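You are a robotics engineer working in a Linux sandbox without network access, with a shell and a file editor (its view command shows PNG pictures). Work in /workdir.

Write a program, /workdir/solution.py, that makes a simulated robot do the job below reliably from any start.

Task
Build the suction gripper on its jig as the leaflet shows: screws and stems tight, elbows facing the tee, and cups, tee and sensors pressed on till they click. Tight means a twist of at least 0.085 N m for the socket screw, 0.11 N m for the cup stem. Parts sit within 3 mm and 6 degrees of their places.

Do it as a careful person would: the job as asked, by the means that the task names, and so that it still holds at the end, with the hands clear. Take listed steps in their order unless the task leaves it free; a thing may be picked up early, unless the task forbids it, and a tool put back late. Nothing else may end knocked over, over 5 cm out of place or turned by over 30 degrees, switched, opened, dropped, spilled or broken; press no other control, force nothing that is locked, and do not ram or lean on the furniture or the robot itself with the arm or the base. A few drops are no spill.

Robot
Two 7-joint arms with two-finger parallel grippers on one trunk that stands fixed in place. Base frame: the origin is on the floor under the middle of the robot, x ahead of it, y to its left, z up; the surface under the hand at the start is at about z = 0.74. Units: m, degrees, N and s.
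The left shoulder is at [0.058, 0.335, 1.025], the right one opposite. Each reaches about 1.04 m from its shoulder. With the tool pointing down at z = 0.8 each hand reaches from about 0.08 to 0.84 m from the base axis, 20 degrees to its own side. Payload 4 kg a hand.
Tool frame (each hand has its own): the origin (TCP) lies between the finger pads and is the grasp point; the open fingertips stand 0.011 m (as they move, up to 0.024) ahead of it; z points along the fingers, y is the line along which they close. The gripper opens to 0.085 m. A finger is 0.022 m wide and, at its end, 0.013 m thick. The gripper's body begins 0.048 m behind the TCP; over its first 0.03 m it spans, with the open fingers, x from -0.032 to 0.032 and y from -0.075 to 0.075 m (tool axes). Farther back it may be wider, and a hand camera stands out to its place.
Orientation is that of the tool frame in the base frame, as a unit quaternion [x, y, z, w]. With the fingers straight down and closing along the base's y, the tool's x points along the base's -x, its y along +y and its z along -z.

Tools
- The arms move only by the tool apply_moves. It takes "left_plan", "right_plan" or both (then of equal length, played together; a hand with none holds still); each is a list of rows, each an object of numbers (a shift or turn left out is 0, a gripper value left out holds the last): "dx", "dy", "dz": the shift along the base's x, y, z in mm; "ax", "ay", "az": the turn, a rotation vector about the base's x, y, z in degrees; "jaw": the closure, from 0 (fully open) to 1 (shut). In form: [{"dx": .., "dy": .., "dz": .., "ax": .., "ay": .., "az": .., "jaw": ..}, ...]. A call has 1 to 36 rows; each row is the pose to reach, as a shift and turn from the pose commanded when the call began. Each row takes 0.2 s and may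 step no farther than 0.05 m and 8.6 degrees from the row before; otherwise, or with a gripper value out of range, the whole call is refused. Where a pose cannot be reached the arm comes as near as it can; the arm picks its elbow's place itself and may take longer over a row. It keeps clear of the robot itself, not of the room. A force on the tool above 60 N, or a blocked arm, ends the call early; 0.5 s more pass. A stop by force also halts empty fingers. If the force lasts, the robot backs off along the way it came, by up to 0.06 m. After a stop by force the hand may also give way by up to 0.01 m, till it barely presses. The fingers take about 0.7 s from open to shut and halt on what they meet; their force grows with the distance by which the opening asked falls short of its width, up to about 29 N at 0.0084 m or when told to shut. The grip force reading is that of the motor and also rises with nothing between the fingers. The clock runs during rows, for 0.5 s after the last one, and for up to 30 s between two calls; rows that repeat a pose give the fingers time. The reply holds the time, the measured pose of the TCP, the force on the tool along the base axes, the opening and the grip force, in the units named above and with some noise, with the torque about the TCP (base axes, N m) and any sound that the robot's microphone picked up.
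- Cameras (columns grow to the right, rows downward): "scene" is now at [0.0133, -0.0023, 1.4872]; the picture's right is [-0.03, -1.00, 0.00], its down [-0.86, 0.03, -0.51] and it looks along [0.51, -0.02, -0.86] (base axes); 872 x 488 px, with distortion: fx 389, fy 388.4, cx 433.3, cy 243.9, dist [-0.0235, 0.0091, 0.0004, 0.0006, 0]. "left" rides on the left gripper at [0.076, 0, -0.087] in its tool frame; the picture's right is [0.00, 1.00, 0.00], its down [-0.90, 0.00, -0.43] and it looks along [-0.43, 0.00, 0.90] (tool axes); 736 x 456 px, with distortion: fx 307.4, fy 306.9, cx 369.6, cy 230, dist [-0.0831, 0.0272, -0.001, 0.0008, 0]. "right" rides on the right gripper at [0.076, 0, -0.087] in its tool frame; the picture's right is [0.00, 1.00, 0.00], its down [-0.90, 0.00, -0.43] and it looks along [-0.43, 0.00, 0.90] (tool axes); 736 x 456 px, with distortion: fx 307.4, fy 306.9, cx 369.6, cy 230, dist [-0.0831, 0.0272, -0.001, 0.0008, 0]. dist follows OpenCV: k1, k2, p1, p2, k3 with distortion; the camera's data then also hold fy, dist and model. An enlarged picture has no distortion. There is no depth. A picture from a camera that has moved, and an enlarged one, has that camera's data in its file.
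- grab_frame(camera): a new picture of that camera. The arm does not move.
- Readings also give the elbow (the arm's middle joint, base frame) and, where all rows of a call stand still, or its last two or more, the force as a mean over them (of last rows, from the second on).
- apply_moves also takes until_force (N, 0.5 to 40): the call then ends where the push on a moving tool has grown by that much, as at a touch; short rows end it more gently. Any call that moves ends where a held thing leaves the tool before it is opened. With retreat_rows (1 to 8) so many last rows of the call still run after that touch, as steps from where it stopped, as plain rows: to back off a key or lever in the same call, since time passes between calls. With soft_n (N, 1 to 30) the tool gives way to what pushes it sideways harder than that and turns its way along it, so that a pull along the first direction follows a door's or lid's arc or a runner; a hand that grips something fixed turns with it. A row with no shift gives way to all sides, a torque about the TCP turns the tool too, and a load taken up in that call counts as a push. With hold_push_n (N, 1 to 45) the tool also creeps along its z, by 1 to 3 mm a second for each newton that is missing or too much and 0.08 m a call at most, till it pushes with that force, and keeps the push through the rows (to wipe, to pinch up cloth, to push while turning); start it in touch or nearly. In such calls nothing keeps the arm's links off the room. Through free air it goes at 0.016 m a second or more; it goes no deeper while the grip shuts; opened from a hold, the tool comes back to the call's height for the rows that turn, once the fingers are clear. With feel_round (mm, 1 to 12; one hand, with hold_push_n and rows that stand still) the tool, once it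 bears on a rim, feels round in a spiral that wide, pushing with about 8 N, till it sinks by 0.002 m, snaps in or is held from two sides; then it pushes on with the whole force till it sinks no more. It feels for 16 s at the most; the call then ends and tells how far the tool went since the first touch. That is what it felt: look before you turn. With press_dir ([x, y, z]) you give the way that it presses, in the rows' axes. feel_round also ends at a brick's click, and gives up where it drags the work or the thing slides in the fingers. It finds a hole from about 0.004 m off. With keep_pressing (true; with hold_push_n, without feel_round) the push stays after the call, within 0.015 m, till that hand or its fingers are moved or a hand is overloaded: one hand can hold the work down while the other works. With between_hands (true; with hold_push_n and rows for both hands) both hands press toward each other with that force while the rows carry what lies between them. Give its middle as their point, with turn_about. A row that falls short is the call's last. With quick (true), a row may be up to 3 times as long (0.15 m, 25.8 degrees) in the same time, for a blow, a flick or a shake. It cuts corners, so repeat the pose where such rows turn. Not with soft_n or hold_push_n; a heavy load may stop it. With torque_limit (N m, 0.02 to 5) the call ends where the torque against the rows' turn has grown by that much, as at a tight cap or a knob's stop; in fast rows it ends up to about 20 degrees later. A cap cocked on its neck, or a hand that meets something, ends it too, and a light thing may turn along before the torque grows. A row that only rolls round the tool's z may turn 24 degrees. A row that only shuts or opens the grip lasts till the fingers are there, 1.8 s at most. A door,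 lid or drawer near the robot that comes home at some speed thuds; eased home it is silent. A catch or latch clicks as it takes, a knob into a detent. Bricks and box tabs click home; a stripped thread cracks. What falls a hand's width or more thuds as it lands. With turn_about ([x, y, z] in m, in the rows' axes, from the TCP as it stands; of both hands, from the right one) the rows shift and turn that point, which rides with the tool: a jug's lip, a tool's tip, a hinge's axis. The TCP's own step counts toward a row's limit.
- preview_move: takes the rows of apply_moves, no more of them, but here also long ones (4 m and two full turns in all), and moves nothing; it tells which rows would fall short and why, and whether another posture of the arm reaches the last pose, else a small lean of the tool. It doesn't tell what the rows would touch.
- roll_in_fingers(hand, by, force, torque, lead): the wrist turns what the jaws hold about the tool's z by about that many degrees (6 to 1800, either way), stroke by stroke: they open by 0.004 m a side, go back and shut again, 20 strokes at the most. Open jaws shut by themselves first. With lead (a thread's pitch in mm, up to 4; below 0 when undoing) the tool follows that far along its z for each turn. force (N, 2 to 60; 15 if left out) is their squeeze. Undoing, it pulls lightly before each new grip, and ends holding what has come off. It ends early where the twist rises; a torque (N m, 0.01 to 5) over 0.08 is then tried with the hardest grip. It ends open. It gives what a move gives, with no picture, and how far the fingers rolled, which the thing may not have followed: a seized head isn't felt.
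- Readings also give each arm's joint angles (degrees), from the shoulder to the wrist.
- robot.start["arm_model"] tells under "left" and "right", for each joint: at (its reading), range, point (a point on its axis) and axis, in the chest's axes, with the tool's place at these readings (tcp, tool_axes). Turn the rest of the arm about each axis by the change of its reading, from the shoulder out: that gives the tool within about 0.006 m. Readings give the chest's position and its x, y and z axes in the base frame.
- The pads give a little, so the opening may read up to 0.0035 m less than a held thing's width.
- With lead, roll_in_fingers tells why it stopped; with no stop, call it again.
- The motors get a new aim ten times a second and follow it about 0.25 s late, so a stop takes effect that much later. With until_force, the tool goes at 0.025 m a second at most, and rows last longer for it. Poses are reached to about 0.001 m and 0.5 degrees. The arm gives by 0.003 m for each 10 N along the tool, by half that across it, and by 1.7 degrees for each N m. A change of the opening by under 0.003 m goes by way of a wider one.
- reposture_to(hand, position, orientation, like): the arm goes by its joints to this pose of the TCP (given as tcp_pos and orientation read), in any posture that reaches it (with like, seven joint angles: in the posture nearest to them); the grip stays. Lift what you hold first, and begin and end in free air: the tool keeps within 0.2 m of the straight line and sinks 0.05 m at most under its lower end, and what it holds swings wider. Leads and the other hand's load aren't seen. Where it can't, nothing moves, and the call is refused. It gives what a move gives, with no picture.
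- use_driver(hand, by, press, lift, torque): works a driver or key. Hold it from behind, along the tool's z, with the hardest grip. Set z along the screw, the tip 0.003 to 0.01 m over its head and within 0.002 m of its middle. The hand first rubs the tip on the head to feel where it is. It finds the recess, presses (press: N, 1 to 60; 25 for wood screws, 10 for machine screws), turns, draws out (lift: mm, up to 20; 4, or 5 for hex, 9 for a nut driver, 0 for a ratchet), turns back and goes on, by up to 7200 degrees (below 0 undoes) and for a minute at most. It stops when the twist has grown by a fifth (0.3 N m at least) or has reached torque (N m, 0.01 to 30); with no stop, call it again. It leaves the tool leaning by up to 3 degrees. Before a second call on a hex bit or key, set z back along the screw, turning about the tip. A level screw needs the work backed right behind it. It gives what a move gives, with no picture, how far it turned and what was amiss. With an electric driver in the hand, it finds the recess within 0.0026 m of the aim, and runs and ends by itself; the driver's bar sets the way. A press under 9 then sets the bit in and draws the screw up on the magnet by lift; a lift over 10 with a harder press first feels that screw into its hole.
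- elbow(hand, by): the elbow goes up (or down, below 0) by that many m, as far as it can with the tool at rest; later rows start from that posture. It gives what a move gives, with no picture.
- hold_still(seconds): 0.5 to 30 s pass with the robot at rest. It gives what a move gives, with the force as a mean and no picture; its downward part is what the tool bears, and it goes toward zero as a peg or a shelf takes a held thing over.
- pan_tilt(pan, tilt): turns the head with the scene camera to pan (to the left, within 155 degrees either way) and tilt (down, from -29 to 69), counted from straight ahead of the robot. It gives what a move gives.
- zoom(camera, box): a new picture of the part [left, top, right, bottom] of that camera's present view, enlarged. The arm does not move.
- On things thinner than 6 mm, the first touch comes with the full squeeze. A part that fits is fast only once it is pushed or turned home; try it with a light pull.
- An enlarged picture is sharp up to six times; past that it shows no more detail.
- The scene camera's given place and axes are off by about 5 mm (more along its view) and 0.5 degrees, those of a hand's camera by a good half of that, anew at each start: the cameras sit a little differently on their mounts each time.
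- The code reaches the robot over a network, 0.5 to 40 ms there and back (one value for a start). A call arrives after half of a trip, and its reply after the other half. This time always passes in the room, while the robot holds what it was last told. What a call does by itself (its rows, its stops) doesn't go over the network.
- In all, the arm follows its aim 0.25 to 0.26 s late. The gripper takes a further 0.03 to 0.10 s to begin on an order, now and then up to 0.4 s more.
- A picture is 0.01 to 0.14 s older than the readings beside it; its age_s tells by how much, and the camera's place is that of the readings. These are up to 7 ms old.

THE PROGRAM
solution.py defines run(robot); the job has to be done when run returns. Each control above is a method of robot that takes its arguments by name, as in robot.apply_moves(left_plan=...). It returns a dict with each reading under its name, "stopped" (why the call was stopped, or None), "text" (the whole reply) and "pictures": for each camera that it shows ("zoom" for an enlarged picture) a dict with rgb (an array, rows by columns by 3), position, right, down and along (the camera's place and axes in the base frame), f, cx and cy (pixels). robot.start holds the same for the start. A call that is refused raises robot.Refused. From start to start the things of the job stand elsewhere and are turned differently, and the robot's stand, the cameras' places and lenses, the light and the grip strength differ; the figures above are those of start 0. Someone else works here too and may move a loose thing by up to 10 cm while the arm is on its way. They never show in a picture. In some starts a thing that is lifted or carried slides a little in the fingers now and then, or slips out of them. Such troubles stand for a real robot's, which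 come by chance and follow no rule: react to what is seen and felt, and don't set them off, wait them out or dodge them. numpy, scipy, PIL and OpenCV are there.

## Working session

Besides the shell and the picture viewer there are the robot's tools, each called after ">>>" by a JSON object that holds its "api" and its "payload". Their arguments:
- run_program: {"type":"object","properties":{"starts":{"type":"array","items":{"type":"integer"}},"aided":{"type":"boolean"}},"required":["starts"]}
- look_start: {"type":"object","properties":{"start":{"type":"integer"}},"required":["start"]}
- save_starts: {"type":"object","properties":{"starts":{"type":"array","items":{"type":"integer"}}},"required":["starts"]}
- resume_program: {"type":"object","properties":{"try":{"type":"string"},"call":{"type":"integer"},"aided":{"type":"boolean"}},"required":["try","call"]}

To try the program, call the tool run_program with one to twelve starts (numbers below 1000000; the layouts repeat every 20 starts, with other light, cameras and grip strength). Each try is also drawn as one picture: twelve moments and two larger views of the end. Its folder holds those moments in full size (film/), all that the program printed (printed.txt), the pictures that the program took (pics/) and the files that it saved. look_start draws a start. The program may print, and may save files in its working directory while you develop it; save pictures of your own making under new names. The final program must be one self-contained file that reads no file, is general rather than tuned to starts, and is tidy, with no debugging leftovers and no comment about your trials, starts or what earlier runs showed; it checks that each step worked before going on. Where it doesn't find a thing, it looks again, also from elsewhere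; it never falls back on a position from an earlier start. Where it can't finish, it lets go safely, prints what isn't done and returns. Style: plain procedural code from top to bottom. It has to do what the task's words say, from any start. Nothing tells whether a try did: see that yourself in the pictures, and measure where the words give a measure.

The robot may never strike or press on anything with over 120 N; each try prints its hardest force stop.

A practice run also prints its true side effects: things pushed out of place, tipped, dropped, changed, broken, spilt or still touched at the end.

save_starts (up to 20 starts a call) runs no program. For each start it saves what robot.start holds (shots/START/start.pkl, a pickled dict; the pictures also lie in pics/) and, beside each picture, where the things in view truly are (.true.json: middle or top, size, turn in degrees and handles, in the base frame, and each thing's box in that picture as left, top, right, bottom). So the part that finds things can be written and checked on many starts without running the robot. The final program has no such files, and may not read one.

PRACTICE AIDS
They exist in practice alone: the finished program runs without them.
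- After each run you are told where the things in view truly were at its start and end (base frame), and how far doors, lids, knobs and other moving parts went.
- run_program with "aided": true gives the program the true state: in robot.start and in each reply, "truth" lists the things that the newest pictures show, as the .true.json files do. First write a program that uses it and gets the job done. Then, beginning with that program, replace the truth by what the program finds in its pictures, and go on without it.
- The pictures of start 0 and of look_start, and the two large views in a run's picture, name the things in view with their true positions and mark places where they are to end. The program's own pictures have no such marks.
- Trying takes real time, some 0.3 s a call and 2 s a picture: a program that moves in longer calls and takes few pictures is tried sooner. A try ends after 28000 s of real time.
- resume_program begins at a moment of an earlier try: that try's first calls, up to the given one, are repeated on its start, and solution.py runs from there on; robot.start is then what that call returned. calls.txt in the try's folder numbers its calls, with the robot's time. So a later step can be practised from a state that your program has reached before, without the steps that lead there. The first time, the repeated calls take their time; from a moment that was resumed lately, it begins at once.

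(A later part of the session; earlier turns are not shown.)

```bash
cd /workdir && cat src/f_grips.py src/g_handling.py
```

```text
# ---------------------------------------------------------------- choosing a grip

# use: what is to be done with the part once it is lifted; spare: how much wider the fingers are on their way to it.
Grip = collections.namedtuple("Grip", "use hand pose width spare")
AMPLE = 4.5
TILTS = range(-60, 61, 15)
BETWEEN_TIPS = np.array(list(itertools.product((-9, 9), np.arange(-45, 45, 0.2), (-1.3, -0.1))))


def room(shape, frame, without=()):
    """How much room the shape has at this pose, leaving aside a surface just under it."""
    if clearance(shape, frame, without, 1.0) < 0.3:
        return 0.0
    return clearance(shape, nudged(frame, (0, 0, 4)), without, AMPLE)


def roomiest(options, measure):
    """From pairs of a cost and an option: the cheapest option with ample room, or else the roomiest, or None."""
    best, most = None, 0.5
    for _, option in sorted(options, key=lambda pair: pair[0]):
        space = measure(option)
        if space > most + 0.3:
            best, most = option, space
        if most > AMPLE - 0.4:
            break
    return best


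def wrist_cost(hand, angles, threading):
    """Favours the middle of the wrist's range, or for starting a thread the end from which it has a long turn."""
    return 0.3 * abs(SIDE[hand] * angles[6] - (-120 if threading else 20))


def placing(hand, name, held, width):
    """The best way for the part to sit in this hand at its seat, as its turn about its own axis; None without one."""
    kind, options = kind_of(name), []
    seat = seat_of(name, THREADS[kind].length if kind in THREADS else 0)
    for turn in range(0, 360, PARTS[kind].period):
        goal = seat @ pose(yaw=turn) @ inv(held)
        angles = posture(hand, goal, 20)
        if angles is not None:
            crosswise = 0 if kind in THREADS else 40 * abs(goal[:3, 1] @ seat[:3, 0])
            options.append((wrist_cost(hand, angles, kind in THREADS) + crosswise, turn))
    return roomiest(options, lambda turn: room(gripper(round(width) + 8), seat @ pose(yaw=turn) @ inv(held), [name]))


def hold_at(name, ends, slant=0.25):
    """For fingertips at this pose: the tool's pose and the part's width between the pads; None if they get no hold.

    The part may be wider at the rims of the pads than within them by slant at the most.
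    """
    section = BETWEEN_TIPS[gaps(carried(ends, BETWEEN_TIPS), BODIES[name]["planes"]) < 0]
    x, y, z = np.vstack([carried(inv(ends), BODIES[name]["edges"][:, :3]), section]).T
    touched, firm = y[(abs(x) < 11) & (z < 0)], y[(abs(x) < 9.5) & (z < -1.2)]
    if len(firm) and np.ptp(touched) - np.ptp(firm) < slant and 5 < np.ptp(touched) < 68:
        return ends @ pose(0, (touched.max() + touched.min()) / 2, -tip(np.ptp(touched))), np.ptp(touched)
    return None


def holds_from_top(name):
    """The holds with which the part can be built in, each with its cost. A lean of the tool extends the arm's reach."""
    part = PARTS[kind_of(name)]
    for closing in range(0, 360, part.closings):
        for aside, tilt in ((0, 0), (0, -6), (0, 6)) + ((-5, 0), (5, 0)) * (kind_of(name) not in THREADS):
            ends = THINGS[name] @ pose(z=part.grip, yaw=closing, pitch=180 + tilt) @ pose(x=aside)
            yield 15 * abs(aside) + 40 * abs(tilt), hold_at(name, ends)


def reaches(name, point, directions, tilts=(0,), asides=(0,), shortfalls=(0,)):
    """Poses of the fingertips round a point of the part, as deep as its support allows or less, each with its cost."""
    floor = BODIES[name]["corners"][:, 2].min() + 0.5
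    for across in directions:
        ahead = unit(across * across[2] - (0, 0, 1))
        level = np.vstack([np.c_[np.cross(across, ahead), across, ahead, point], (0, 0, 0, 1)])
        for tilt, aside, short in itertools.product(tilts, asides, shortfalls):
            ends = level @ pose(pitch=tilt) @ pose(x=aside)
            bite = min((ends[2, 3] - 11 * abs(ends[2, 0]) - 18 * abs(ends[2, 1]) - floor) / -ends[2, 2], 7.0) - short
            if bite > -1:
                yield 0.4 * abs(tilt) + 3 * min(abs(aside), 12) + 100 * abs(across[2]) - 4 * bite, ends @ pose(z=bite)


def closing_directions(name):
    """The directions across or along the part that are nearly level, each also made quite level."""
    own = [*around(12 if kind_of(name) in ROUND else 4, 1, 0), (0, 0, 1), (0, 0, -1)] @ THINGS[name][:3, :3].T
    found = []
    for direction in (*unit(own[abs(own[:, 2]) < 0.8] * (1, 1, 0)), *own[abs(own[:, 2]) < 0.45]):
        if all(angle_between(direction, other) > 9 for other in found):
            found.append(direction)
    return found


def holds_for_hand_over(name):
    """Holds across the foot of a lying pin, which leave its top free for the other hand."""
    point = carried(THINGS[name], (0, 0, PARTS[kind_of(name)].grip - 15))
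    across = unit(np.cross(THINGS[name][:3, 2], (0, 0, 1)))
    return [(cost, hold_at(name, ends)) for cost, ends in reaches(name, point, (across, -across), shortfalls=(0, 1.5))]


LAYING = np.array([pose(pitch=180 + pitch) @ pose(roll=roll) for pitch in range(-50, 51, 5) for roll in (0, -25, 25)])


def laying(kind, held, width):
    """How to lean the tool so that a pin is put down flat, or another part upright; and a cost for what is wanting."""
    ups = LAYING[:, 2, :3].T
    wanting = abs(np.degrees(np.arccos(np.clip(held[:3, 2] @ ups, -1, 1))) - 90 * (kind in PINS))
    fall = (carried(held, SHAPES[kind]["corners"]) @ ups).min(0) - (gripper(round(width))["corners"] @ ups).min(0)
    costs = 2 * np.maximum(wanting, 15) + 0.1 * wanting + 5 * np.maximum(fall, 0) + 10 * (1 + ups[2]) + 30 * abs(ups[1])
    return LAYING[costs.argmin()], costs.min()


def holds_to_set_down(name):
    """Square holds on the part however it lies, the cheaper the better it can be put down with them."""
    kind = kind_of(name)
    asides = (0, -45, 45, -85, 85) if kind == "bar" else (0, -4, 4, -8, 8)
    for cost, ends in reaches(name, BODIES[name]["centre"], closing_directions(name), TILTS, asides, (0, 2, 4)):
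        hold = hold_at(name, ends)
        if hold:
            endwise = 50 * abs(ends[:3, 1] @ THINGS[name][:3, 2])
            yield cost + endwise + laying(kind, inv(hold[0]) @ THINGS[name], hold[1])[1], hold


def rough_holds(name):
    """Holds from any side for a part in a corner, which will turn between the pads as they shut."""
    centre, axis = BODIES[name]["centre"], THINGS[name][:3, 2]
    for along in (0, -0.22, 0.22):
        point = centre + along * size_of(kind_of(name)) * axis
        for cost, ends in reaches(name, point, around(24, 1, 0), TILTS, (0, -8, 8)):
            if carried(inv(ends), point)[2] < -1.2:
                yield cost + 80 * abs(along) + 80 * abs(ends[:3, 1] @ axis), hold_at(name, ends, 4)


def room_for(name, grip):
    """How much room the hand has for this grip, on its way there and, if it builds the part in, at the seat."""
    hand_open, space = gripper(round(grip.width + grip.spare)), AMPLE
    way = [grip.pose @ pose(z=-back) for back in (0, 35, 70)]
    for frame in (*way, nudged(way[-1], (0, 0, 50))):
        space = min(space, room(hand_open, frame, [name]))
        if not space:
            return 0.0
    if grip.use == "build in" and placing(grip.hand, name, inv(grip.pose) @ THINGS[name], grip.width) is None:
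        return 0.0
    if posture(grip.hand, way[-1]) is None or posture(grip.hand, aloft(grip.hand, way[-1])) is None:
        return 0.0
    return min(space, room(gripper(round(grip.width)), grip.pose, [name]))


def failed_twice(frame, tried):
    return sum(norm((grip.pose - frame)[:3, 3]) < 25 and norm(turn_between(grip.pose, frame)) < 20 for grip in tried) > 1


def choose_grip(name, tried):
    """The best grip on the part as it lies, or None. Grips like two of those tried before are left out."""
    kind, tilt = kind_of(name), lean(THINGS[name])
    uses = [("build in", holds_from_top)] * int(tilt < 40)
    uses += [("hand over", holds_for_hand_over)] * int(kind in PINS and abs(tilt - 90) < 13)
    for use, holds in (*uses, ("set down", holds_to_set_down), ("set down", rough_holds)):
        options = []
        for (cost, hold), hand in itertools.product(holds(name), HANDS):
            angles = posture(hand, hold[0], 15) if hold and not failed_twice(hold[0], tried) else None
            if angles is not None:
                cost += wrist_cost(hand, angles, use == "build in" and kind in THREADS)
                cost += 0.5 * max(SIDE[hand] * (THINGS["jig"][1, 3] - 40 - hold[0][1, 3]), 0)
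                options += [(cost + extra, Grip(use, hand, *hold, spare)) for spare, extra in ((14, 0), (7, 60))]
        grip = roomiest(options, lambda grip: room_for(name, grip))
        if grip:
            return grip
    return None


# ---------------------------------------------------------------- picking up and carrying

# The part in the fingers: its name, the hand, its pose in the tool's frame and its width between the pads.
LOAD = {}
SET_DOWN_AT = []


def holding():
    return opening(LOAD["hand"]) > 2 and reading(LOAD["hand"], "gripper_force") > 8


def load_pose():
    return tool(LOAD["hand"]) @ LOAD["pose"]


def load_shape():
    return joined(gripper(round(LOAD["width"])), placed(SHAPES[kind_of(LOAD["name"])], LOAD["pose"]))


def load_screen(picture):
    """What hides the scene from the camera of the hand that holds the part."""
    return placed(joined(fingers(picture["opening"]), placed(SHAPES[kind_of(LOAD["name"])], LOAD["pose"])), picture["tool"])


def close_on(hand, width, less=4):
    """Shuts the fingers, and tells whether they met something of that width, or by so much less."""
    return max(width - less, 2.5) < set_opening(hand, 0) < width + 3


def withdraw(hand, width, back=None):
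    """Opens the fingers and draws the tool back along its own axis."""
    set_opening(hand, min(width, WIDE))
    glide(hand, AIMS[hand][0] @ pose(z=-(back or (70 if lean(tool(hand)) < 170 else 35))))


def pick(name, grip):
    """Looks at the part and grips it. Tells whether it is between the fingers."""
    hand, before = grip.hand, THINGS[name]
    far, near = grip.pose @ pose(z=-70), grip.pose @ pose(z=-35)
    if not travel(hand, far, grip.width + grip.spare):
        return False
    glide(hand, near)
    if not look(hand, name):
        forget(name)
        glide(hand, far)
        return False
    goal = THINGS[name] @ inv(before) @ grip.pose
    if norm(goal[:3, 3] - grip.pose[:3, 3]) > 6 or norm(turn_between(grip.pose, goal)) > 10:
        glide(hand, far)
        return False
    glide(hand, goal @ pose(z=-30))
    goal = goal if grip.use == "build in" else nudged(goal, (0, 0, -0.5))
    glide(hand, goal, step=5, until_force=6)
    if not (arrived(hand, goal) and close_on(hand, grip.width, 70 if grip.use == "set down" else 4)):
        forget(name)
        withdraw(hand, grip.width + grip.spare)
        return False
    held = inv(goal) @ THINGS[name]
    held = nudged(held, ((inv(tool(hand)) @ THINGS[name])[:3, 3] - held[:3, 3]) * (1, 0, 1))
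    LOAD.update(name=name, hand=hand, pose=held, prior=held, width=min(grip.width, opening(hand) + 2.5))
    forget(name)
    return True


def way_out(hand):
    """A shift that takes the gripped part off its support and out from under whatever stands over it."""
    start, shape, hop = AIMS[hand][0], load_shape(), np.array([0, 0, 4])
    plain = (0, 0, 14) if lean(start) > 170 else 60 * unit(np.array([0, 0, 0.2]) - start[:3, 2])
    least = clearance(shape, nudged(start, hop), enough=1) - 1
    for way in (np.array(plain), *(way for length in (15, 30, 50, 80) for way in around(12, length, 4))):
        shifts = (*spaced(hop, way, 6), *spaced(way, way + (0, 0, 140), 6))
        if all(clearance(shape, nudged(start, shift), enough=1) > least for shift in shifts):
            return hop, way
    return hop, plain


def lift(hand, shifts):
    start = AIMS[hand][0]
    glide(hand, *(nudged(start, shift) for shift in shifts), step=4, until_force=15)


def clear_height(shape, frame, margin):
    """The lowest height, from the pose's own upward, at which the shape passes over all things."""
    z = frame[2, 3] + max(TABLE + 16 + margin - carried(frame, shape["corners"])[:, 2].min(), 0)
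    while z < TRAVEL + 40:
        space = clearance(shape, at_height(frame, z), enough=margin)
        if space >= margin:
            break
        z += max(margin - space, 5)
    return z


def way_to(hand, goal):
    """The poses on the straight way to the goal, turning the way round that the wrist's range allows."""
    spin = SIDE[hand] * (reading(hand, "joint angles") - posture(hand, goal))[[4, 6]].sum()
    return [AIMS[hand][0], *route(AIMS[hand][0], goal, 20, spin)]


def carry(goal, margin=8):
    """Takes the held part to a pose of the tool, over the things on the way. Tells whether it got there."""
    hand, shape = LOAD["hand"], load_shape()
    for _ in range(3):
        if posture(hand, goal) is None or not holding():
            return False
        start, way = AIMS[hand][0], way_to(hand, goal)
        heights = [clear_height(shape, at_height(frame, min(start[2, 3], goal[2, 3])), margin) for frame in way]
        heights = ndimage.maximum_filter1d(heights, 3, mode="nearest")
        heights = [max(heights - 25 * abs(np.arange(len(way)) - i)) for i in range(len(way))]
        way = [at_height(frame, z) for frame, z in zip(way, heights)]
        way[-1] = at_height(goal, max(heights[-1], goal[2, 3]))
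        follow(hand, route(start, way[0], 20) + way[:-1] + route(way[-2], way[-1]) + route(way[-1], goal, 20))
        if arrived(hand, goal):
            return holding()
    return False


def contact():
    """Where the pads touch the held part, in the tool's frame, and how long that contact is along the fingers."""
    points = carried(LOAD["prior"], SHAPES[kind_of(LOAD["name"])]["edges"][:, :3])
    points = points[points[:, 2] < tip(LOAD["width"])]
    depths = points[abs(points[:, 1]) > abs(points[:, 1]).max() - 0.3, 2]
    return pose(z=depths.mean()), np.ptp(depths)


def measure_load(picture):
    """Finds from its hand's picture how the part sits in the fingers, where it may have tipped, slid or swung."""
    pads, length = contact()
    to_load, least = inv(pads) @ LOAD["prior"], 0.0
    shape = placed(SHAPES[kind_of(LOAD["name"])], to_load)
    view, screen = dict(picture, camera=MOUNTS[LOAD["hand"]]), fingers(picture["opening"])
    shifts = np.array([(x, 0, z) for x in np.arange(-3.2, 3.3, 0.8) for z in np.arange(-4.8, 16, 0.8)])
    unlikely = 0.01 * shifts[:, 0] ** 2 + np.minimum(0.02 * shifts[:, 2] ** 2, 0.1)
    tips, tipping = ((-4, 0, 4), 7) if length < 2 else ([0], 1)
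    for swings in ([0], range(-30, 31, 3)):
        guesses = [nudged(pads, turn=(a, b, 0)) for a in tips for b in swings]
        guess, _ = best_of(searched(view, shape, guesses, shifts, 0.8, screen) - unlikely[:, None], guesses, shifts)
        prior = guess if least or abs(guess[2, 3] - pads[2, 3]) > 2.5 else pads
        seen, share = fitted([view], shape, guess, (1.4, 0.25, 0.45, tipping, 1.2, 3), screen, 1.5, prior)
        if share >= least:
            LOAD.update(pose=seen @ to_load, prior=prior @ to_load)
        if share > 0.55:
            return
        least = share + 0.2


def room_to_set_down(goal):
    """How much room the hand has to put its part down at this pose, and to come back for it from any side."""
    hand, shape = LOAD["hand"], SHAPES[kind_of(LOAD["name"])]
    if posture(hand, goal, 20) is None or posture(hand, goal @ pose(z=-70)) is None:
        return 0.0
    space = apart_from_things(shape, goal @ LOAD["pose"], (), 9 * AMPLE) / 9
    if space < 1 or any(posture(hand, frame, 0) is None for frame in way_to(hand, goal)[3::3]):
        return 0.0
    return min(space, room(load_shape(), goal), room(load_shape(), goal @ pose(z=-70)))


def set_down():
    """Puts the held part on a free place of the mat that was not used before: upright if it can, a pin flat."""
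    name, hand, corners, options = LOAD["name"], LOAD["hand"], load_shape()["corners"], []
    leaning, _ = laying(kind_of(name), LOAD["pose"], LOAD["width"])
    for x, y, turn in itertools.product(range(-45, 191, 39), range(-300, 301, 50), range(-135, 181, 45)):
        goal = pose(yaw=tool_yaw(tool(hand)) + turn) @ leaning
        place = THINGS["jig"][:2, 3] + (x, y) - carried(goal @ LOAD["pose"], middle(SHAPES[kind_of(name)]))[:2]
        goal = nudged(goal, (*place, TABLE + 1 - carried(goal, corners)[:, 2].min()))
        options.append((norm(goal[:3, 3] - tool(hand)[:3, 3]) + abs(turn), goal))
    for _ in range(2):
        goal = roomiest([(cost + 300 * sum(norm(goal[:3, 3] - place) < 70 for place in SET_DOWN_AT), goal)
                         for cost, goal in options], room_to_set_down)
        if goal is None or not holding():
            break
        SET_DOWN_AT.append(goal[:3, 3])
        if carry(nudged(goal, (0, 0, 30)), 20):
            break
    if holding():
        glide(hand, nudged(AIMS[hand][0], (0, 0, TABLE - 1 - carried(tool(hand), corners)[:, 2].min())),
              step=2, until_force=3)
    LAST_SEEN[name] = carried(load_pose(), middle(SHAPES[kind_of(name)]))
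    withdraw(hand, LOAD["width"] + 16)


def pushes(name):
    """Strokes of the shut fingers that push the part into the open: first and last pose, each pair with its cost."""
    centre, corners = BODIES[name]["centre"], BODIES[name]["corners"]
    planes, sky = others(centre, 250, [name])["planes"], np.vstack([around(16, 150, z) for z in (40, 90, 200, 500)])
    for way in around(12, 1, 0):
        end = centre + 35 * way
        if not in_sight(end[None], centre, planes)[0]:
            continue
        openness = in_sight(end + sky, end, planes).mean()
        for yaw, pitch, roll in itertools.product(range(0, 360, 30), (0, -15, 15, -35, 35, -55, 55), (0, -25, 25)):
            frame = pose(yaw=yaw, pitch=180 + pitch) @ pose(roll=roll)
            ends = carried(frame, rectangle(11, -14, 14, tip(0)))
            ends = ends[ends[:, 2] < ends[:, 2].min() + 3]
            frame = nudged(frame, (*(centre - ends.mean(0))[:2], corners[:, 2].min() + 1.5 - ends[:, 2].min()))
            touch = nudged(frame, -way * (max((centre - corners) @ way) + max((ends - ends.mean(0)) @ way)))
            yield 0.3 * abs(pitch) + 0.5 * abs(roll) - 200 * openness, (nudged(touch, -8 * way), nudged(touch, 30 * way))


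def room_to_push(name, hand, first, last):
    far = first @ pose(z=-70)
    way = [(first, []), (last, [name]), *((frame, []) for frame in (first @ pose(z=-35), far, nudged(far, (0, 0, 50))))]
    way += [(frame, [name]) for frame in (*route(first, last, 14), last @ pose(z=-35), last @ pose(z=-70))]
    if all(room(gripper(0), *station) > 1.5 for station in way):
        return AMPLE * all(posture(hand, frame, 12) is not None for frame in (first, last, far, aloft(hand, far)))
    return 0.0


def push_out(name):
    """Pushes a part that offers no grip out of its corner, and forgets its place."""
    options = [(cost - 0.1 * SIDE[hand] * stroke[0][1, 3], (hand, *stroke))
               for cost, stroke in pushes(name) for hand in HANDS]
    best = roomiest(options, lambda option: room_to_push(name, *option))
    forget(name)
    if best and travel(best[0], best[1] @ pose(z=-70), 0):
        hand, first, last = best
        glide(hand, first, step=5, until_force=6)
        if arrived(hand, first):
            glide(hand, last, step=3, until_force=8)
        glide(hand, AIMS[hand][0] @ pose(z=-70))


def top_width(name):
    edges = SHAPES[kind_of(name)]["edges"]
    return np.ptp(edges[edges[:, 2] > PARTS[kind_of(name)].grip, 1])


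def room_to_meet(give, take):
    giver, hand_open = LOAD["hand"], gripper(30)
    take = give @ LOAD["pose"] @ take
    if posture(giver, give, 15) is None or posture(OTHER[giver], take, 15) is None:
        return 0.0
    return min(clearance(load_shape(), give), clearance(hand_open, take), clearance(hand_open, take @ pose(z=-60))) - 7.5


def meeting(name):
    """Poses at which the pin can pass to the other hand: the giver's, and the taker's in the pin's frame."""
    part, options = PARTS[kind_of(name)], []
    gripped = 0 if name == "tee" else heading(LOAD["pose"][1, :3])
    for x, y, z in itertools.product((40, 100, -10), (-190, -240, -140), range(90, 200, 20)):
        pin = pose(*THINGS["jig"][:3, 3] + (x, y, z), roll=45 * SIDE[LOAD["hand"]])
        give = min((pin @ pose(yaw=spin) @ inv(LOAD["pose"]) for spin in range(0, 360, 5)), key=lambda frame: frame[2, 2])
        for closing in range(0, 360, max(part.closings, 90)):
            take = pose(z=part.grip, yaw=gripped + closing, pitch=180) @ pose(z=-tip(top_width(name)))
            options.append((z + 0.1 * abs(x - 40) + 0.1 * abs(y + 190), (give, take)))
    return roomiest(options, lambda poses: room_to_meet(*poses))


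def hand_over():
    """Passes a pin that is held across its foot to the other hand, which takes it by its top."""
    name, giver, taker = LOAD["name"], LOAD["hand"], OTHER[LOAD["hand"]]
    plan, width = meeting(name), top_width(name)
    if not plan or not carry(plan[0]):
        return False
    goal = load_pose() @ plan[1]
    if not swing(taker, aloft(taker, goal @ pose(z=-120))):
        return False
    glide(taker, goal @ pose(z=-120), goal @ pose(z=-35), width=width + 14)
    if holding():
        glide(taker, goal, step=4, until_force=6)
    if not (holding() and arrived(taker, goal) and close_on(taker, width)):
        withdraw(taker, width + 14, 120)
        park(taker)
        return False
    withdraw(giver, LOAD["width"] + 12, 120)
    park(giver)
    LOAD.update(hand=taker, pose=inv(plan[1]), prior=inv(plan[1]), width=width)
    return True
```

```bash
cd /workdir && cat src/h_building.py src/z_run.py; cat dev/main_drop.py
```

```text
# ---------------------------------------------------------------- building in

def landmarks(point):
    """The assembly as a shape with only those edges near the point that have no play: no fittings, no hexagons."""
    edges = np.vstack([BODIES[name]["edges"] for name in BUILT if kind_of(name) in ("block", "dowel", "bar", "stem")])
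    x, y, z = (edges[:, :3] - (*point[:2], TABLE + PARTS["stem"].seat)).T
    return dict(joined(*(BODIES[name] for name in BUILT)), skin=NOTHING["skin"],
                edges=edges[(np.hypot(x, y) < 75) & (abs(z - 14.5) > 6.5)])


def sight_assembly(picture, name, screen):
    """Finds in a hand's picture what the part goes on. Notes the assembly's pose, and tells whether it was seen."""
    base, on_jig = STATE["assembly"], name in ("block", "bar")
    shape = BODIES["jig"] if on_jig else landmarks(seat_of(name)[:3, 3])
    screen = joined(screen, *(BODIES[other] for other in (BUILT if on_jig else ["jig"])))
    shape, turns = placed(shape, inv(base)), [0] if on_jig else np.arange(-4.5, 4.6, 0.5)
    guesses = [nudged(base, turn=(0, 0, angle)) for angle in turns]
    guess, _ = best_match(picture, shape, guesses, grid(3, 0.75), 1, screen)
    seen, share = fitted([picture], shape, guess, (1.6, 1.6, 0.5, 0.1, 0.1, 3), screen, 1.5, base)
    if share < 0.35:
        guess, _ = best_match(picture, shape, guesses, grid(30, 1.5), 1.5, screen)
        seen, share = fitted([picture], shape, guess, (1.6, 1.6, 0.5, 0.1, 0.1, 3), screen, 2)
        share -= 0.2
    if share > 0.35 and on_jig:
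        put("jig", seen @ inv(base) @ THINGS["jig"])
        note_assembly(seen @ pose(yaw=-turn_between(base, seen)[2]))
    elif share > 0.35:
        note_assembly(seen)
    return share > 0.35


def view_of(hand, name):
    """A picture of the part's place on the assembly."""
    part = PARTS[kind_of(name)]
    return photo(hand, seat_of(name, part.entry - part.seat)[:3, 3], 210 if name in ("block", "bar") else 130)


def push_down(depth, force):
    hand = LOAD["hand"]
    glide(hand, nudged(AIMS[hand][0], (0, 0, -depth)), step=1.2, until_force=force)


def is_fast(hand):
    """Tries the held part with a light pull."""
    start = AIMS[hand][0]
    for _ in range(7):
        play(hand, [row((0, 0, 0.9))] * 3)
        if reading(hand, "mean force")[2] < -1.8:
            glide(hand, start)
            return True
    return False


def press_till_click(hand):
    most = 0.7 * float(reading(hand, "gripper_force"))
    for force in np.linspace(8, most, 5):
        if STATE["clicked"] or not holding():
            break
        play(hand, [row()] * 5, hold_push_n=force)
    return STATE["clicked"] or (holding() and is_fast(hand))


def about(hand, point):
    return ((point - AIMS[hand][0][:3, 3]) / 1000).tolist()


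def start_thread(hand):
    """Gives the held part its first turn under a light push, and tells whether the thread has caught."""
    start = AIMS[hand][0]
    angle = np.clip((160 - SIDE[hand] * reading(hand, "joint angles")[6]) / 0.9, 60, 295)
    play(hand, [row(turn=(0, 0, -angle * part)) for part in np.linspace(0, 1, 37)[1:]],
         hold_push_n=4, turn_about=about(hand, load_pose()[:3, 3]))
    if holding() and is_fast(hand):
        return True
    follow(hand, route(AIMS[hand][0], nudged(start, (0, 0, 14)), spin=-turn_between(start, AIMS[hand][0])[2] % 360))
    return False


def tool_over(name, turn, height):
    """The tool's pose with the held part that high over its entry.

    The end of the bar dips when a sensor is pressed into it, so a sensor leans outward by as much.
    """
    part = PARTS[kind_of(name)]
    dip = 2.5 * np.sign(STEPS[name][0]) * (kind_of(name) == "sensor")
    return seat_of(name, part.entry - part.seat + height) @ pose(pitch=dip) @ pose(yaw=turn) @ inv(LOAD["pose"])


def insert():
    """Brings the held part to its seat and puts it in: home, clicked, or with its thread caught."""
    name, hand = LOAD["name"], LOAD["hand"]
    kind = kind_of(name)
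    part = PARTS[kind]
    depth = part.entry - part.seat
    turn = placing(hand, name, LOAD["pose"], LOAD["width"])
    if turn is None or not carry(tool_over(name, turn, 9)):
        return False
    STATE["clicked"], presses = False, 0
    for attempt in range(7):
        if not holding() or presses == 2:
            return False
        picture = view_of(hand, name)
        measure_load(picture)
        if lean(LOAD["pose"]) < 150 or not sight_assembly(picture, name, load_screen(picture)):
            return False
        entry = seat_of(name, depth)
        glide(hand, tool_over(name, turn, 3))
        push_down(depth + 5, 4 if kind == "cup" else 5)
        sunk = entry[2, 3] - load_pose()[2, 3]
        if sunk < -1.5:
            for key in ("pose", "prior"):
                LOAD[key] = nudged(LOAD[key], (0, 0, -sunk))
        elif sunk < part.inside and attempt >= 2 and holding():
            play(hand, [row()] * 3, hold_push_n=6 if kind == "cup" else 9, feel_round=3)
        elif 3 < sunk < depth - 1.5 and kind not in THREADS and holding():
            push_down(depth + 2 - sunk, 8)
        if STATE["clicked"] or not holding():
            return STATE["clicked"]
        if entry[2, 3] - load_pose()[2, 3] >= part.inside:
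            if kind not in FASTENED or (start_thread(hand) if kind in THREADS else press_till_click(hand)):
                return True
            presses += kind in CLICKING
        start = AIMS[hand][0]
        glide(hand, nudged(start, (0, 0, entry[2, 3] + 9 - load_pose()[2, 3])), step=4)
        glide(hand, tool_over(name, turn, 9))
    return False


def rolling(angle):
    """Rows that roll a tool that points down, counter-clockwise as seen from above."""
    count = int(abs(angle) / 24) + 1
    return [row(turn=(0, 0, angle * part)) for part in np.arange(1, count + 1) / count]


def run_down(hand, name):
    """Turns a part down its thread in long strokes, with a grip so light that it slips at the end.

    At a screw the fingertips keep just over the dowels, and so lose its head shortly before it is home.
    """
    kind, width = kind_of(name), top_width(name)
    height = TABLE + (94.2 if kind == "screw" else PARTS[kind].entry + PARTS[kind].grip - 3)
    set_opening(hand, width + 8)
    glide(hand, downward(*seat_of(name)[:2, 3], height + tip(width), tool_yaw(tool(hand))))
    for _ in range(THREADS[kind].strokes):
        back = rolling(np.clip(SIDE[hand] * reading(hand, "joint angles")[6] + 150, 10, 320))
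        play(hand, back + [dict(back[-1], jaw=jaw(width - 6))])
        stroke = rolling(-300)
        if opening(hand) < width - 3 or play(hand, stroke + [dict(stroke[-1], jaw=jaw(width + 8))])["stopped"]:
            break
    set_opening(hand, width + 8)
    glide(hand, nudged(AIMS[hand][0], (0, 0, 4)))
    play(hand, rolling(SIDE[hand] * reading(hand, "joint angles")[6]))


def twist(hand, axis):
    """The twist in N m with which the gripped part resists being tightened."""
    lever = np.array(about(hand, axis))
    return (reading(hand, "ft_torque") - np.cross(lever, reading(hand, "wrist_force")))[2]


def surely_over(twists, least):
    """Tells whether the last few noisy readings show a twist over the least one."""
    return any(np.mean(twists[-count:]) > least + 0.065 / np.sqrt(count) for count in range(1, len(twists) + 1))


def tighten(hand, name):
    """Tightens a screw by its head or a stem by its hexagon, and tells whether the twist was reached.

    The screw is held off the middle of the pads and turned in short strokes, as the dowels stand beside it.
    """
    kind, seat = kind_of(name), seat_of(name)
    width, spare, height, aside, sweep, pace = (9, 7, 14.8, 7, 52, 5) if kind == "screw" else (18, 10, 14.5, 0, 100, 3)
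    facing = wrapped(heading(seat[:3, 0]) - tool_yaw(tool(hand)), 180) + tool_yaw(tool(hand))
    level = downward(*seat[:2, 3], seat[2, 3] + height + tip(width), facing)
    level = level @ pose(x=aside * np.sign(level[:3, 0] @ (seat[:3, 3] - STATE["assembly"][:3, 3])))
    centre = pose(*seat[:3, 3])
    set_opening(hand, width + spare)
    glide(hand, at_height(centre @ pose(yaw=sweep / 2) @ inv(centre) @ level, tool(hand)[2, 3]))
    for stroke in range(40):
        left = sweep - 7 * (stroke % 3)
        glide(hand, centre @ pose(yaw=left - sweep / 2) @ inv(centre) @ level, step=6)
        if not close_on(hand, width):
            break
        reply = play(hand, [row(turn=(0, 0, -angle)) for angle in np.linspace(0, left, left // pace + 1)[1:]],
                     turn_about=about(hand, seat[:3, 3]), torque_limit=THREADS[kind].tight)
        twists = []
        while reply["stopped"] and turn_between(level, tool(hand))[2] > -sweep / 2 and len(twists) < 50:
            play(hand, [row(turn=(0, 0, -2.5))], turn_about=about(hand, seat[:3, 3]))
            twists.append(twist(hand, seat[:3, 3]))
            if surely_over(twists, THREADS[kind].tight + 0.012):
                return True
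        set_opening(hand, width + spare)
    return False


def seen_on_assembly(picture, name):
    """The part's pose at or over its seat, as a hand's picture shows it; None if it does not."""
    kind = kind_of(name)
    own = placed(fingers(picture["opening"]), picture["tool"])
    if not sight_assembly(picture, name, joined(own, placed(SHAPES[kind], seat_of(name)))):
        return None
    seat = seat_of(name)
    screen = hiding(picture, seat[:3, 3], [name])
    lifts = np.outer(np.arange(-1, PARTS[kind].entry - PARTS[kind].seat + 2), (0, 0, 1))
    span = 0 if kind in ROUND else 30 if kind in ("stem", "elbow") else 6
    turns = np.linspace(-span, span, 1 + 2 * int(span * size_of(kind) / 200))
    frame, score = best_match(picture, SHAPES[kind], [nudged(seat, turn=(0, 0, a)) for a in turns], lifts, 1, screen)
    leeway = 2 if name in ("block", "bar") else 0.4
    frame, share = fitted([picture], SHAPES[kind], frame, (leeway, leeway, 1, 0.5, 0.5, 4), screen, 1.5 + leeway)
    return frame if score + min(share, 2 * score) > 0.68 else None


def is_home(name, frame):
    return frame is not None and frame[2, 3] < seat_of(name)[2, 3] + 2.5


def inspect(hand, name, views):
    """The part's pose at or over its seat, or None. Looks from so many other sides too till it is seen home."""
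    frame = seen_on_assembly(view_of(hand, name), name)
    top = seat_of(name, SHAPES[kind_of(name)]["corners"][:, 2].max() + 2)[:3, 3]
    for hand, goal in itertools.islice(viewpoints(top), views):
        if is_home(name, frame):
            break
        travel(hand, goal, WIDE)
        seen = seen_on_assembly(view_of(hand, name), name)
        frame = frame if seen is None else seen
    return frame


def let_go():
    withdraw(LOAD["hand"], 28 if kind_of(LOAD["name"]) == "stem" else LOAD["width"] + 9)


def screw_home(hand, name):
    """Turns in a part whose thread has caught, and tells whether it stays in its seat."""
    run_down(hand, name)
    for _ in range(2):
        if tighten(hand, name):
            return True
        let_go()
        if seen_on_assembly(view_of(hand, name), name) is None:
            return False
    FLAWS.append(f"{name} could not be shown to be tight")
    return True


def fetch_and_insert(name, grip):
    """Does with a gripped part what the grip was chosen for. Tells whether it went into its seat."""
    in_seat = grip.use == "build in" and norm((load_pose() - seat_of(name))[:2, 3]) < 3
    if in_seat and kind_of(name) in FASTENED and is_fast(grip.hand):
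        return True
    lift(grip.hand, [(0, 0, 14)] if in_seat else way_out(grip.hand))
    return (grip.use == "build in" or (grip.use == "hand over" and hand_over())) and insert()


def bring_home(name, grip):
    """Goes on with a gripped part till it has left the fingers. Tells whether it then sits in its place."""
    kind, done = kind_of(name), fetch_and_insert(name, grip)
    hand = LOAD["hand"]
    LAST_SEEN[name] = np.array([*load_pose()[:2, 3], TABLE + 20])
    if not done and holding():
        set_down()
        return False
    if not done and norm((load_pose() - seat_of(name))[:2, 3]) > 25:
        return False
    done = done and (kind not in THREADS or screw_home(hand, name))
    let_go()
    if done and kind in FASTENED:
        return True
    frame = inspect(hand, name, 3 if done else 1)
    if frame is not None:
        put(name, frame)
    return kind not in FASTENED and is_home(name, frame)


def build_in(name):
    """Fetches a part from wherever it is and builds it in. Tells whether it sits in its place."""
    tried, failures = [], []
    for _ in range(24):
        if name not in THINGS and not (search(name, failures) or search(name, [])):
            return False
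        grip = choose_grip(name, tried)
        if grip is None:
            push_out(name)
            tried.clear()
            continue
        tried.append(grip)
        if not pick(name, grip):
            failures.append(LAST_SEEN[name])
        elif bring_home(name, grip):
            BUILT.append(name)
            note_assembly(THINGS[name] if name in ("block", "bar") else STATE["assembly"])
            return True
    return False


# ---------------------------------------------------------------- the last touches

def pinch(place, width):
    """Shuts the fingers lightly across a thing, which swings it into line. The place is that of the fingertips."""
    goals = [(hand, place @ pose(yaw=yaw, pitch=180) @ pose(z=-tip(width))) for hand in HANDS for yaw in (0, 180)]
    for hand, goal in sorted(goals, key=lambda pair: -SIDE[pair[0]] * place[1, 3]):
        if posture(hand, goal) is not None and travel(hand, goal @ pose(z=-60), width + 18):
            glide(hand, goal, step=5, until_force=6)
            if arrived(hand, goal):
                set_opening(hand, width - 3)
            withdraw(hand, width + 18, 60)
            return


def askew(name):
    """By how much a part is turned from its place, or for the bar from the jig; None if it is not seen there."""
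    for hand, goal in itertools.islice(viewpoints(seat_of(name, 45)[:3, 3]), 4):
        travel(hand, goal, WIDE)
        frame = seen_on_assembly(view_of(hand, name), name)
        if is_home(name, frame):
            wanted = THINGS["jig"] if name == "bar" else seat_of(name)
            return wrapped(heading(frame[:3, 0]) - heading(wanted[:3, 0]), PARTS[kind_of(name)].period)
    return None


def line_up(name, allowed):
    """Turns the bar square to the jig, which leaves it some play, or an elbow to face the tee."""
    turn = askew(name)
    for _ in range(4):
        if turn is None or abs(turn) < allowed:
            break
        if name == "bar":
            pinch(THINGS["jig"] @ pose(84, 0, PARTS["bar"].seat + 2), 44)
        else:
            pinch(seat_of(name) @ pose(26, 0, 4), 12)
        turn = askew(name)
    if turn is None or abs(turn) > 1.7 * allowed:
        FLAWS.append(f"{name} could not be shown to be in line")


def build():
    if survey() and all(build_in(name) for name in STEPS):
        for name, allowed in (("elbow 1", 3), ("elbow 2", 3), ("bar", 0.7)):
            line_up(name, allowed)


def run(robot):
    STATE["robot"] = robot
    act("hold_still", seconds=0.5)
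    for hand in HANDS:
        note_aim(hand)
    try:
        build()
    except robot.Refused as refusal:
        FLAWS.append(f"a move was refused ({refusal})")
    if LOAD and holding():
        set_down()
    for hand in HANDS:
        park(hand)
    undone = FLAWS + [f"{name} is not built in" for name in STEPS if name not in BUILT]
    print("Not done: " + "; ".join(undone) if undone else "The gripper is built.")

# ---- forced drops (practice only)
class PartCap(Exception): pass
DROPS={}; RNG=[None]; LIMIT=[1e9]; CAP[0]=2700
_follow=follow
def follow(hand,poses,width=None,**o):
    poses=list(poses); name=LOAD.get('name')
    if sys._getframe(1).f_code.co_name=='carry' and sys._getframe(3).f_code.co_name=='insert' and DROPS.get(name,0)>0:
        DROPS[name]-=1; i=1+int(RNG[0].random()**1.6*max(len(poses)-2,1))
        if i>20: _follow(hand,poses[:i-10]); poses=poses[i-10:]; i=10
        start=AIMS[hand][0]
        rows=[row(f[:3,3]-start[:3,3],turn_between(start,f),LOAD['width']+9 if k>=i else None) for k,f in enumerate(poses[:i+2])]
        r=play(hand,rows); set_opening(hand,LOAD['width']+12); set_opening(hand,0)
        log('FORCED drop',name,'at',inv(THINGS['jig'])@load_pose()); return r
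    return _follow(hand,poses,width,**o)
_act2=act
def act(control,**kw):
    r=_act2(control,**kw)
    if r.get('clock',0)>LIMIT[0]: LIMIT[0]=1e9; raise PartCap()
    return r
_push=push_out; PUSHES=collections.Counter()
def push_out(name):
    PUSHES[name]+=1; log('nogrip',name,inv(THINGS['jig'])@THINGS[name])
    if PUSHES[name]>3: raise PartCap()
    return _push(name)
TILTED=[]; _top=holds_from_top
def holds_from_top(name):
    for c,h in _top(name): yield c+1000*(name in TILTED and c<200),h
def build():
    RNG[0]=np.random.default_rng(int(abs(sum(STATE['robot'].start['left_tcp_pos'])*1e5)))
    early=RNG[0].random()<0.5; TILTED.extend(n for n in STEPS if kind_of(n) in PINS and RNG[0].random()<0.2)
    for n in STEPS:
        k=kind_of(n)
        DROPS[n]=(dict(block=int(RNG[0].random()<.3),dowel=1,bar=2,screw=1,stem=1).get(k,0) if early else dict(tee=2,sensor=1).get(k,0 if k in('block','dowel','bar','screw') else int(RNG[0].random()<0.3)))
    log('drops',str(DROPS),'tilted',str(TILTED))
    if not survey(): return
    for n in STEPS:
        k=kind_of(n)
        if early and k=='elbow': break
        if k in('elbow','spacer','cup') and 'stem '+n[-1] not in BUILT: continue
        if k in('spacer','cup') and 'elbow '+n[-1] not in BUILT: continue
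        if k=='cup' and 'spacer '+n[-1] not in BUILT: continue
        LIMIT[0]=STATE['reading']['clock']+350+300*DROPS[n]
        try: ok=build_in(n)
        except PartCap: ok=False
        LIMIT[0]=1e9
        if not ok:
            log('FAILED',n)
            for h in HANDS: note_aim(h)
            if LOAD and holding(): set_down()
            overview()
            if k in('block','bar') or (k=='dowel' and n=='dowel 2' and 'dowel 1' not in BUILT): break

_run=run
def run(robot):
    try: _run(robot)
    except Exception:
        traceback.print_exc(file=OUT); print("STOPPED BY", repr(sys.exc_info()[1]))
    log('end', *BUILT)
```

```bash
cd /workdir && ls runs | tail -14; ls runs/026_start44 | head; cat dev/sl.sh dev/rl.sh; for n in 40 41 42 43 44 45 46 47 48 49 50 51; do grep -h "drops" runs/026_start$n/printed.txt runs/026_start$n/*.txt 2>/dev/null | head -1 | sed 's/.*tilted/'$n' tilted/'; done; ps aux | grep t18 | head
```

```text
025_start38
025_start39
026_start40
026_start41
026_start42
026_start43
026_start44
026_start45
026_start46
026_start47
026_start48
026_start49
026_start50
026_start51
calls.txt
film
film.png
out.txt
pics
pics.pkl
printed.txt
solution.py
#!/bin/sh
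# compact log: dev/sl.sh RUN [from_t] [to_t]
python3 - "$@" <<'PY'
import sys,re,glob
f=sorted(glob.glob('/workdir/runs/'+sys.argv[1]) or glob.glob('/workdir/runs/'+sys.argv[1]+'*'))[0]+'/out.txt'
a=float(sys.argv[2]) if len(sys.argv)>2 else 0; b=float(sys.argv[3]) if len(sys.argv)>3 else 1e9
drop=re.compile(sys.argv[4] if len(sys.argv)>4 else '^$'); tw=[]; t=0
for l in open(f):
    try: t=float(l[:6])
    except ValueError: pass
    if not a<=t<=b or drop.search(l): continue
    if ' twist ' in l[:20]:
        w=l.split(); tw.append('%d'%round(float(w[2])*100)); continue
    if tw: print('        tw',' '.join(tw)); tw=[]
    l=re.sub(r'stopped in row \d+ \(\w+ hand\): ','',l.rstrip()); l=re.sub(r'; the commanded.*| by the amount asked.*','',l)
    l=re.sub(r'\[(build in|set down|hand over) (\w+) \(.*?\) ',r'[\1 \2 ',l) if '< pick' in l else l
    print(re.sub(' +',' ',l.replace(' l180.0','').replace(' l0.0',''))[:200])
PY
#!/bin/sh
# recovery log: dev/rl.sh RUN t0 t1 [n]
/workdir/dev/sl.sh $1 $2 $3 'fit |< carry.*True|find_loose|> search|< search|> examine|> insert|> set_down|< set_down|measure_load|sight_assembly.*True|push_down|< inspect' | sed -E 's/choose_grip (bar|block|tee|\w+ [12]) .*\] = /choose /; s/choose_grip (bar|block|tee|\w+ [12]) .*/choose .../; s/< //; s/\.[0-9]+//g' | cut -c1-140 | head -${4:-30}
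40 tilted ['screw 1', 'screw 2', 'sensor 1']
41 tilted ['dowel 2', 'stem 1', 'tee']
42 tilted ['stem 2', 'sensor 2']
43 tilted ['screw 1', 'stem 1']
44 tilted ['sensor 2']
45 tilted ['stem 2']
46 tilted []
47 tilted ['dowel 1', 'screw 2', 'stem 2', 'tee']
48 tilted ['dowel 1', 'screw 2']
49 tilted ['stem 1']
50 tilted ['screw 2']
51 tilted ['dowel 2']
agent    18075  0.0  0.0   4320  2684 ?        S    20:43   0:00 grep t18
```

```bash
cd /workdir && cat dev/hooks.py; dev/sl.sh 026_start44 1740 1900 'xxxx' | cut -c1-200 | tail -80
```

```text
# ---- dev hooks
import pickle,sys,time,traceback
OUT=open('out.txt','w',buffering=1); DEPTH=[0]; NPIC=[0]; CAP=[2400]; TAG=['']
def desc(T): return '(%.1f %.1f %.1f y%.1f l%.1f)'%(*T[:3,3],heading(T[:3,0]),lean(T))
def short(v):
    if isinstance(v,np.ndarray): return desc(v) if v.shape==(4,4) else str(np.round(v,1).tolist()) if v.size<8 else 'arr'
    if isinstance(v,(float,np.floating)): return '%.2f'%v
    if isinstance(v,dict): return 'pic%d'%v['n'] if 'n' in v else '.'
    if isinstance(v,(list,tuple)): return '['+' '.join(short(x) for x in v[:6])+']'
    return str(v)
def log(*a): print('%6.1f'%STATE.get('reading',{}).get('clock',0),' '*DEPTH[0]+' '.join(x if isinstance(x,str) else short(x) for x in a),file=OUT)
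_photo=photo; _act=act; NCALL=[0]
def act(control,**kw):
    r=_act(control,**kw); NCALL[0]+=1
    if r.get('clock',0)>CAP[0]: raise RuntimeError('dev time cap')
    if control=='zoom': STATE['raw']=camera_pose(r['pictures']['zoom'])
    if 'truth' in r and control in('zoom','grab_frame'): STATE['truth']=r['truth']
    heard=[l for l in r['text'].splitlines() if 'heard' in l]
    if control!='zoom' and (r['stopped'] or heard or 'hold_push_n' in kw):
        h=kw.get('hand') or ('left' if 'left_plan' in kw else 'right')
        log('! #%d'%NCALL[0],h,measured(h),'F',reading(h,'wrist_force'),'op',opening(h),*heard,str(r['stopped'] or '').replace('the force on the tool changed by as much as was asked','force').replace('; the commanded pose is now the measured','')[:110],str({k:round(float(v),1) for k,v in kw.items() if k in('hold_push_n','feel_round')} or ''))
    return r
def photo(camera,point=None,span=None):
    p=_photo(camera,point,span)
    q={k:v for k,v in p.items() if k!='rgb'}; q['png']=cv2.imencode('.jpg',p['rgb'],[cv2.IMWRITE_JPEG_QUALITY,97])[1]
    q.update(raw=STATE['raw'],tag=TAG[0] or sys._getframe(1).f_code.co_name,point=point,truth=STATE.get('truth'),reading={k:v for k,v in STATE['reading'].items() if k not in('pictures','truth','text')},mount=MOUNTS[camera].copy(),scene_mount=MOUNTS['scene'].copy(),
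      things=dict(THINGS),load=dict(LOAD),built=list(BUILT),assembly=STATE.get('assembly'),n=NPIC[0],call=NCALL[0])
    with open('pics.pkl','ab') as f: pickle.dump(q,f)
    p['n']=NPIC[0]; NPIC[0]+=1
    return p
def truth_near(name,point):
    word={'dowel':'pin'}.get(kind_of(name),kind_of(name))
    c=[t for t in STATE.get('truth') or [] if t['name'].endswith(word)]
    if not c: return ''
    t=min(c,key=lambda t:norm(np.array(t['centre'])*1000-point))
    return 'TRUE %s y%s t%s'%(short(np.array(t['centre'])*1000-point),t['yaw'],t['tilt'])
def traced(fname,enter=True,after=None):
    f=globals()[fname]
    def g(*a,**k):
        if enter: log('>',fname,'#%d'%NCALL[0],*a)
        DEPTH[0]+=1; t=time.process_time()
        try: r=f(*a,**k)
        finally: DEPTH[0]-=1
        t=time.process_time()-t
        log("<",fname,*(() if enter else a[:1] if fname=="choose_grip" else a[:3]),'=',r,*(after(r,*a) if after else ()),'%.0fs'%t if t>2 else '')
        return r
    globals()[fname]=g
def _mid(name,T): return carried(T,middle(SHAPES[kind_of(name)]))
def _where(name): return (THINGS[name],truth_near(name,BODIES[name]['centre'])) if name in THINGS else ()
for n in 'survey build_in search push_out hand_over set_down insert tighten run_down'.split(): traced(n)
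_screw_home=screw_home
def screw_home(h,n):
    r=_screw_home(h,n)
    if 'truth' in STATE['robot'].start:
        withdraw(h,28 if 'stem' in n else 18,20); view_of(h,n); log('< ended',n,truth_near(n,_mid(n,seat_of(n))))
    return r
for n in 'calibrate find_fixture measure_fixture choose_grip pick carry is_fast start_thread press_till_click inspect sight_assembly askew pinch'.split(): traced(n,False)
traced('look',False,lambda r,h,n:_where(n)); traced('examine',True,lambda r,n,p,*a:(truth_near(n,p if r[1] is None else _mid(n,r[1])),)); traced('way_out',False)
traced('find_loose_part',False,lambda r,n,p:_where(n))
traced('measure_load',False,lambda r,p:(LOAD['pose'],'prior',LOAD['prior'],truth_near(LOAD['name'],_mid(LOAD['name'],load_pose()))))
traced('seen_on_assembly',False,lambda r,p,n:('seat',seat_of(n),truth_near(n,_mid(n,seat_of(n)))))
traced('push_down',False,lambda r,*a:('foot',load_pose()))
_twist=twist
def twist(h,a):
    r=_twist(h,a); log('twist',r,'yaw',tool_yaw(tool(h)),'op',opening(h)); return r
_fitted=fitted; _best=best_match; _spots=spots
def fitted(pictures,*a,**k):
    r=_fitted(pictures,*a,**k)
    who=sys._getframe(1).f_code.co_name
    if who not in('fitted_part','matched'): log('  fit',who,pictures,'share',r[1])
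    return r
def best_match(*a,**k):
    r=_best(*a,**k); who=sys._getframe(1).f_code.co_name
    if who in('seen_on_assembly',): log('  fit match',who,r[1])
    return r
def spots(kind,pictures,*a,**k):
    r=_spots(kind,pictures,*a,**k)
    log('  spots',pictures,*[str(x.round().astype(int).tolist()) for x in r]); return r
_matched=matched
def matched(p,*a):
    r=_matched(p,*a); log('  fit matched',p,r[0],r[1]); return r
1744.4 < carry (416.5 -40.6 897.3 y92.8 l177.5) = True
1744.4 fit measure_load [pic115] share 0.78
1744.4 < measure_load pic115 = None (-1.3 -0.2 58.3 y-90.0 l179.6) prior (0.0 -0.0 58.4 y-90.1) TRUE [-0.5, 1.0, 0.7] y-11.0 t2
1744.4 fit sight_assembly [pic115] share 1.00
1744.4 < sight_assembly pic115 sensor 1 . = True
1748.4 ! #743 right (416.6 -40.2 883.5 y92.8 l177.5) F [-0.6, 0.2, 0.8] op 12.00 force
1748.4 < push_down 13 5 = None foot (416.7 -39.0 825.2 y-177.1 l2.3)
1750.0 < push_down 5.17 8 = None foot (416.5 -39.1 822.8 y-177.1 l2.2)
1751.5 ! #745 right (416.6 -40.5 881.4 y92.8 l177.6) F [0.8, -4.1, 7.7] op 12.00 {'hold_push_n': 8.0}
1753.1 ! #746 right (417.0 -39.0 878.1 y92.8 l177.6) F [0.7, -5.1, 8.5] op 12.00 heard: snap {'hold_push_n': 12.2}
1753.1 < press_till_click right = True
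1753.1 < insert = True
1755.8 < build_in = True 59s
1755.8 > build_in #748 sensor 2
1755.8 < choose_grip sensor 2 = [build in left (489.1 351.6 805.2 y-17.8 l174.0) 11.90 14]
1775.3 fit matched pic116 (492.5 351.0 747.0 y-2.5) 1.59
1775.3 < look left sensor 2 = True (492.5 351.0 747.0 y-2.5) TRUE [-0.5, -0.0, -0.5] y-93.0 t0
1779.4 < pick sensor 2 [build in left 11.90 14] = True
1779.4 < way_out left = [[0, 0, 4] [0, 0, 14]]
1781.1 > insert #758
1786.6 FORCED drop sensor 2 at (140.5 -17.1 83.4 y-144.6 l1.7)
1786.6 < carry (407.1 141.6 897.2 y-87.1 l171.5) = False
1786.6 < insert = False
1786.6 > search #761 sensor 2 []
1795.2 spots [pic117] [465, 229, 760]
1795.2 > examine #765 sensor 2 [464.7, 229.0, 760.0]
1806.3 < examine = [1.37 (440.6 222.5 754.0 y0.3)] TRUE [0.4, -0.5, -0.5] y-140.0 t0 5s
1806.3 < search = True 6s
1806.3 < choose_grip sensor 2 = [build in left (441.3 220.0 812.2 y-74.7 l174.0) 11.90 14]
1816.9 fit matched pic120 (440.9 222.1 754.0 y-0.5) 1.57
1816.9 < look left sensor 2 = True (440.9 222.1 754.0 y-0.5) TRUE [0.1, -0.1, -0.5] y-140.0 t0
1821.1 < pick sensor 2 [build in left 11.90 14] = True
1821.1 < way_out left = [[0, 0, 4] [0, 0, 14]]
1822.8 > insert #782
1829.9 < carry (407.1 141.7 896.8 y92.9 l171.5) = True
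1829.9 fit measure_load [pic121] share 0.73
1829.9 < measure_load pic121 = None (3.9 0.2 58.1 y-75.1 l174.1) prior (3.2 0.0 58.0 y-75.1 l174.0) TRUE [-0.4, -0.2, -0.7] y28.0 t3
1829.9 fit sight_assembly [pic121] share 1.00
1829.9 < sight_assembly pic121 sensor 2 . = True
1833.6 ! #786 left (407.5 140.2 886.5 y93.8 l171.7) F [-0.9, 1.6, 2.4] op 12.60 force
1833.6 < push_down 13 5 = None foot (407.7 135.7 828.4 y168.8 l2.4)
1835.9 fit measure_load [pic122] share 0.77
1835.9 < measure_load pic122 = None (4.0 0.1 58.1 y-75.4 l173.9) prior (3.2 0.0 58.0 y-75.1 l174.0) TRUE [-0.4, -0.6, -1.2] y28.0 t2
1835.9 fit sight_assembly [pic122] share 1.00
1835.9 < sight_assembly pic122 sensor 2 . = True
1839.4 ! #791 left (405.4 141.4 885.5 y93.2 l171.7) F [0.9, 0.5, 2.2] op 12.60 force
1839.4 < push_down 13 5 = None foot (406.0 137.0 827.4 y168.6 l2.2)
1841.0 ! #792 left (406.1 140.6 884.1 y93.3 l171.5) F [-1.1, 3.9, 6.4] op 12.60 {'hold_push_n': 8.0}
1842.5 ! #793 left (405.2 139.7 878.7 y93.3 l171.4) F [0.0, 2.6, 9.2] op 12.60 heard: snap {'hold_push_n': 12.3}
1842.5 < press_till_click left = True
1842.5 < insert = True 3s
1845.3 < build_in = True 11s
1860.2 end block dowel 1 dowel 2 bar screw 1 screw 2 stem 1 stem 2 elbow 1 elbow 2 spacer 1 spacer 2 cup 1 cup 2 tee sensor 1 sensor 2
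```

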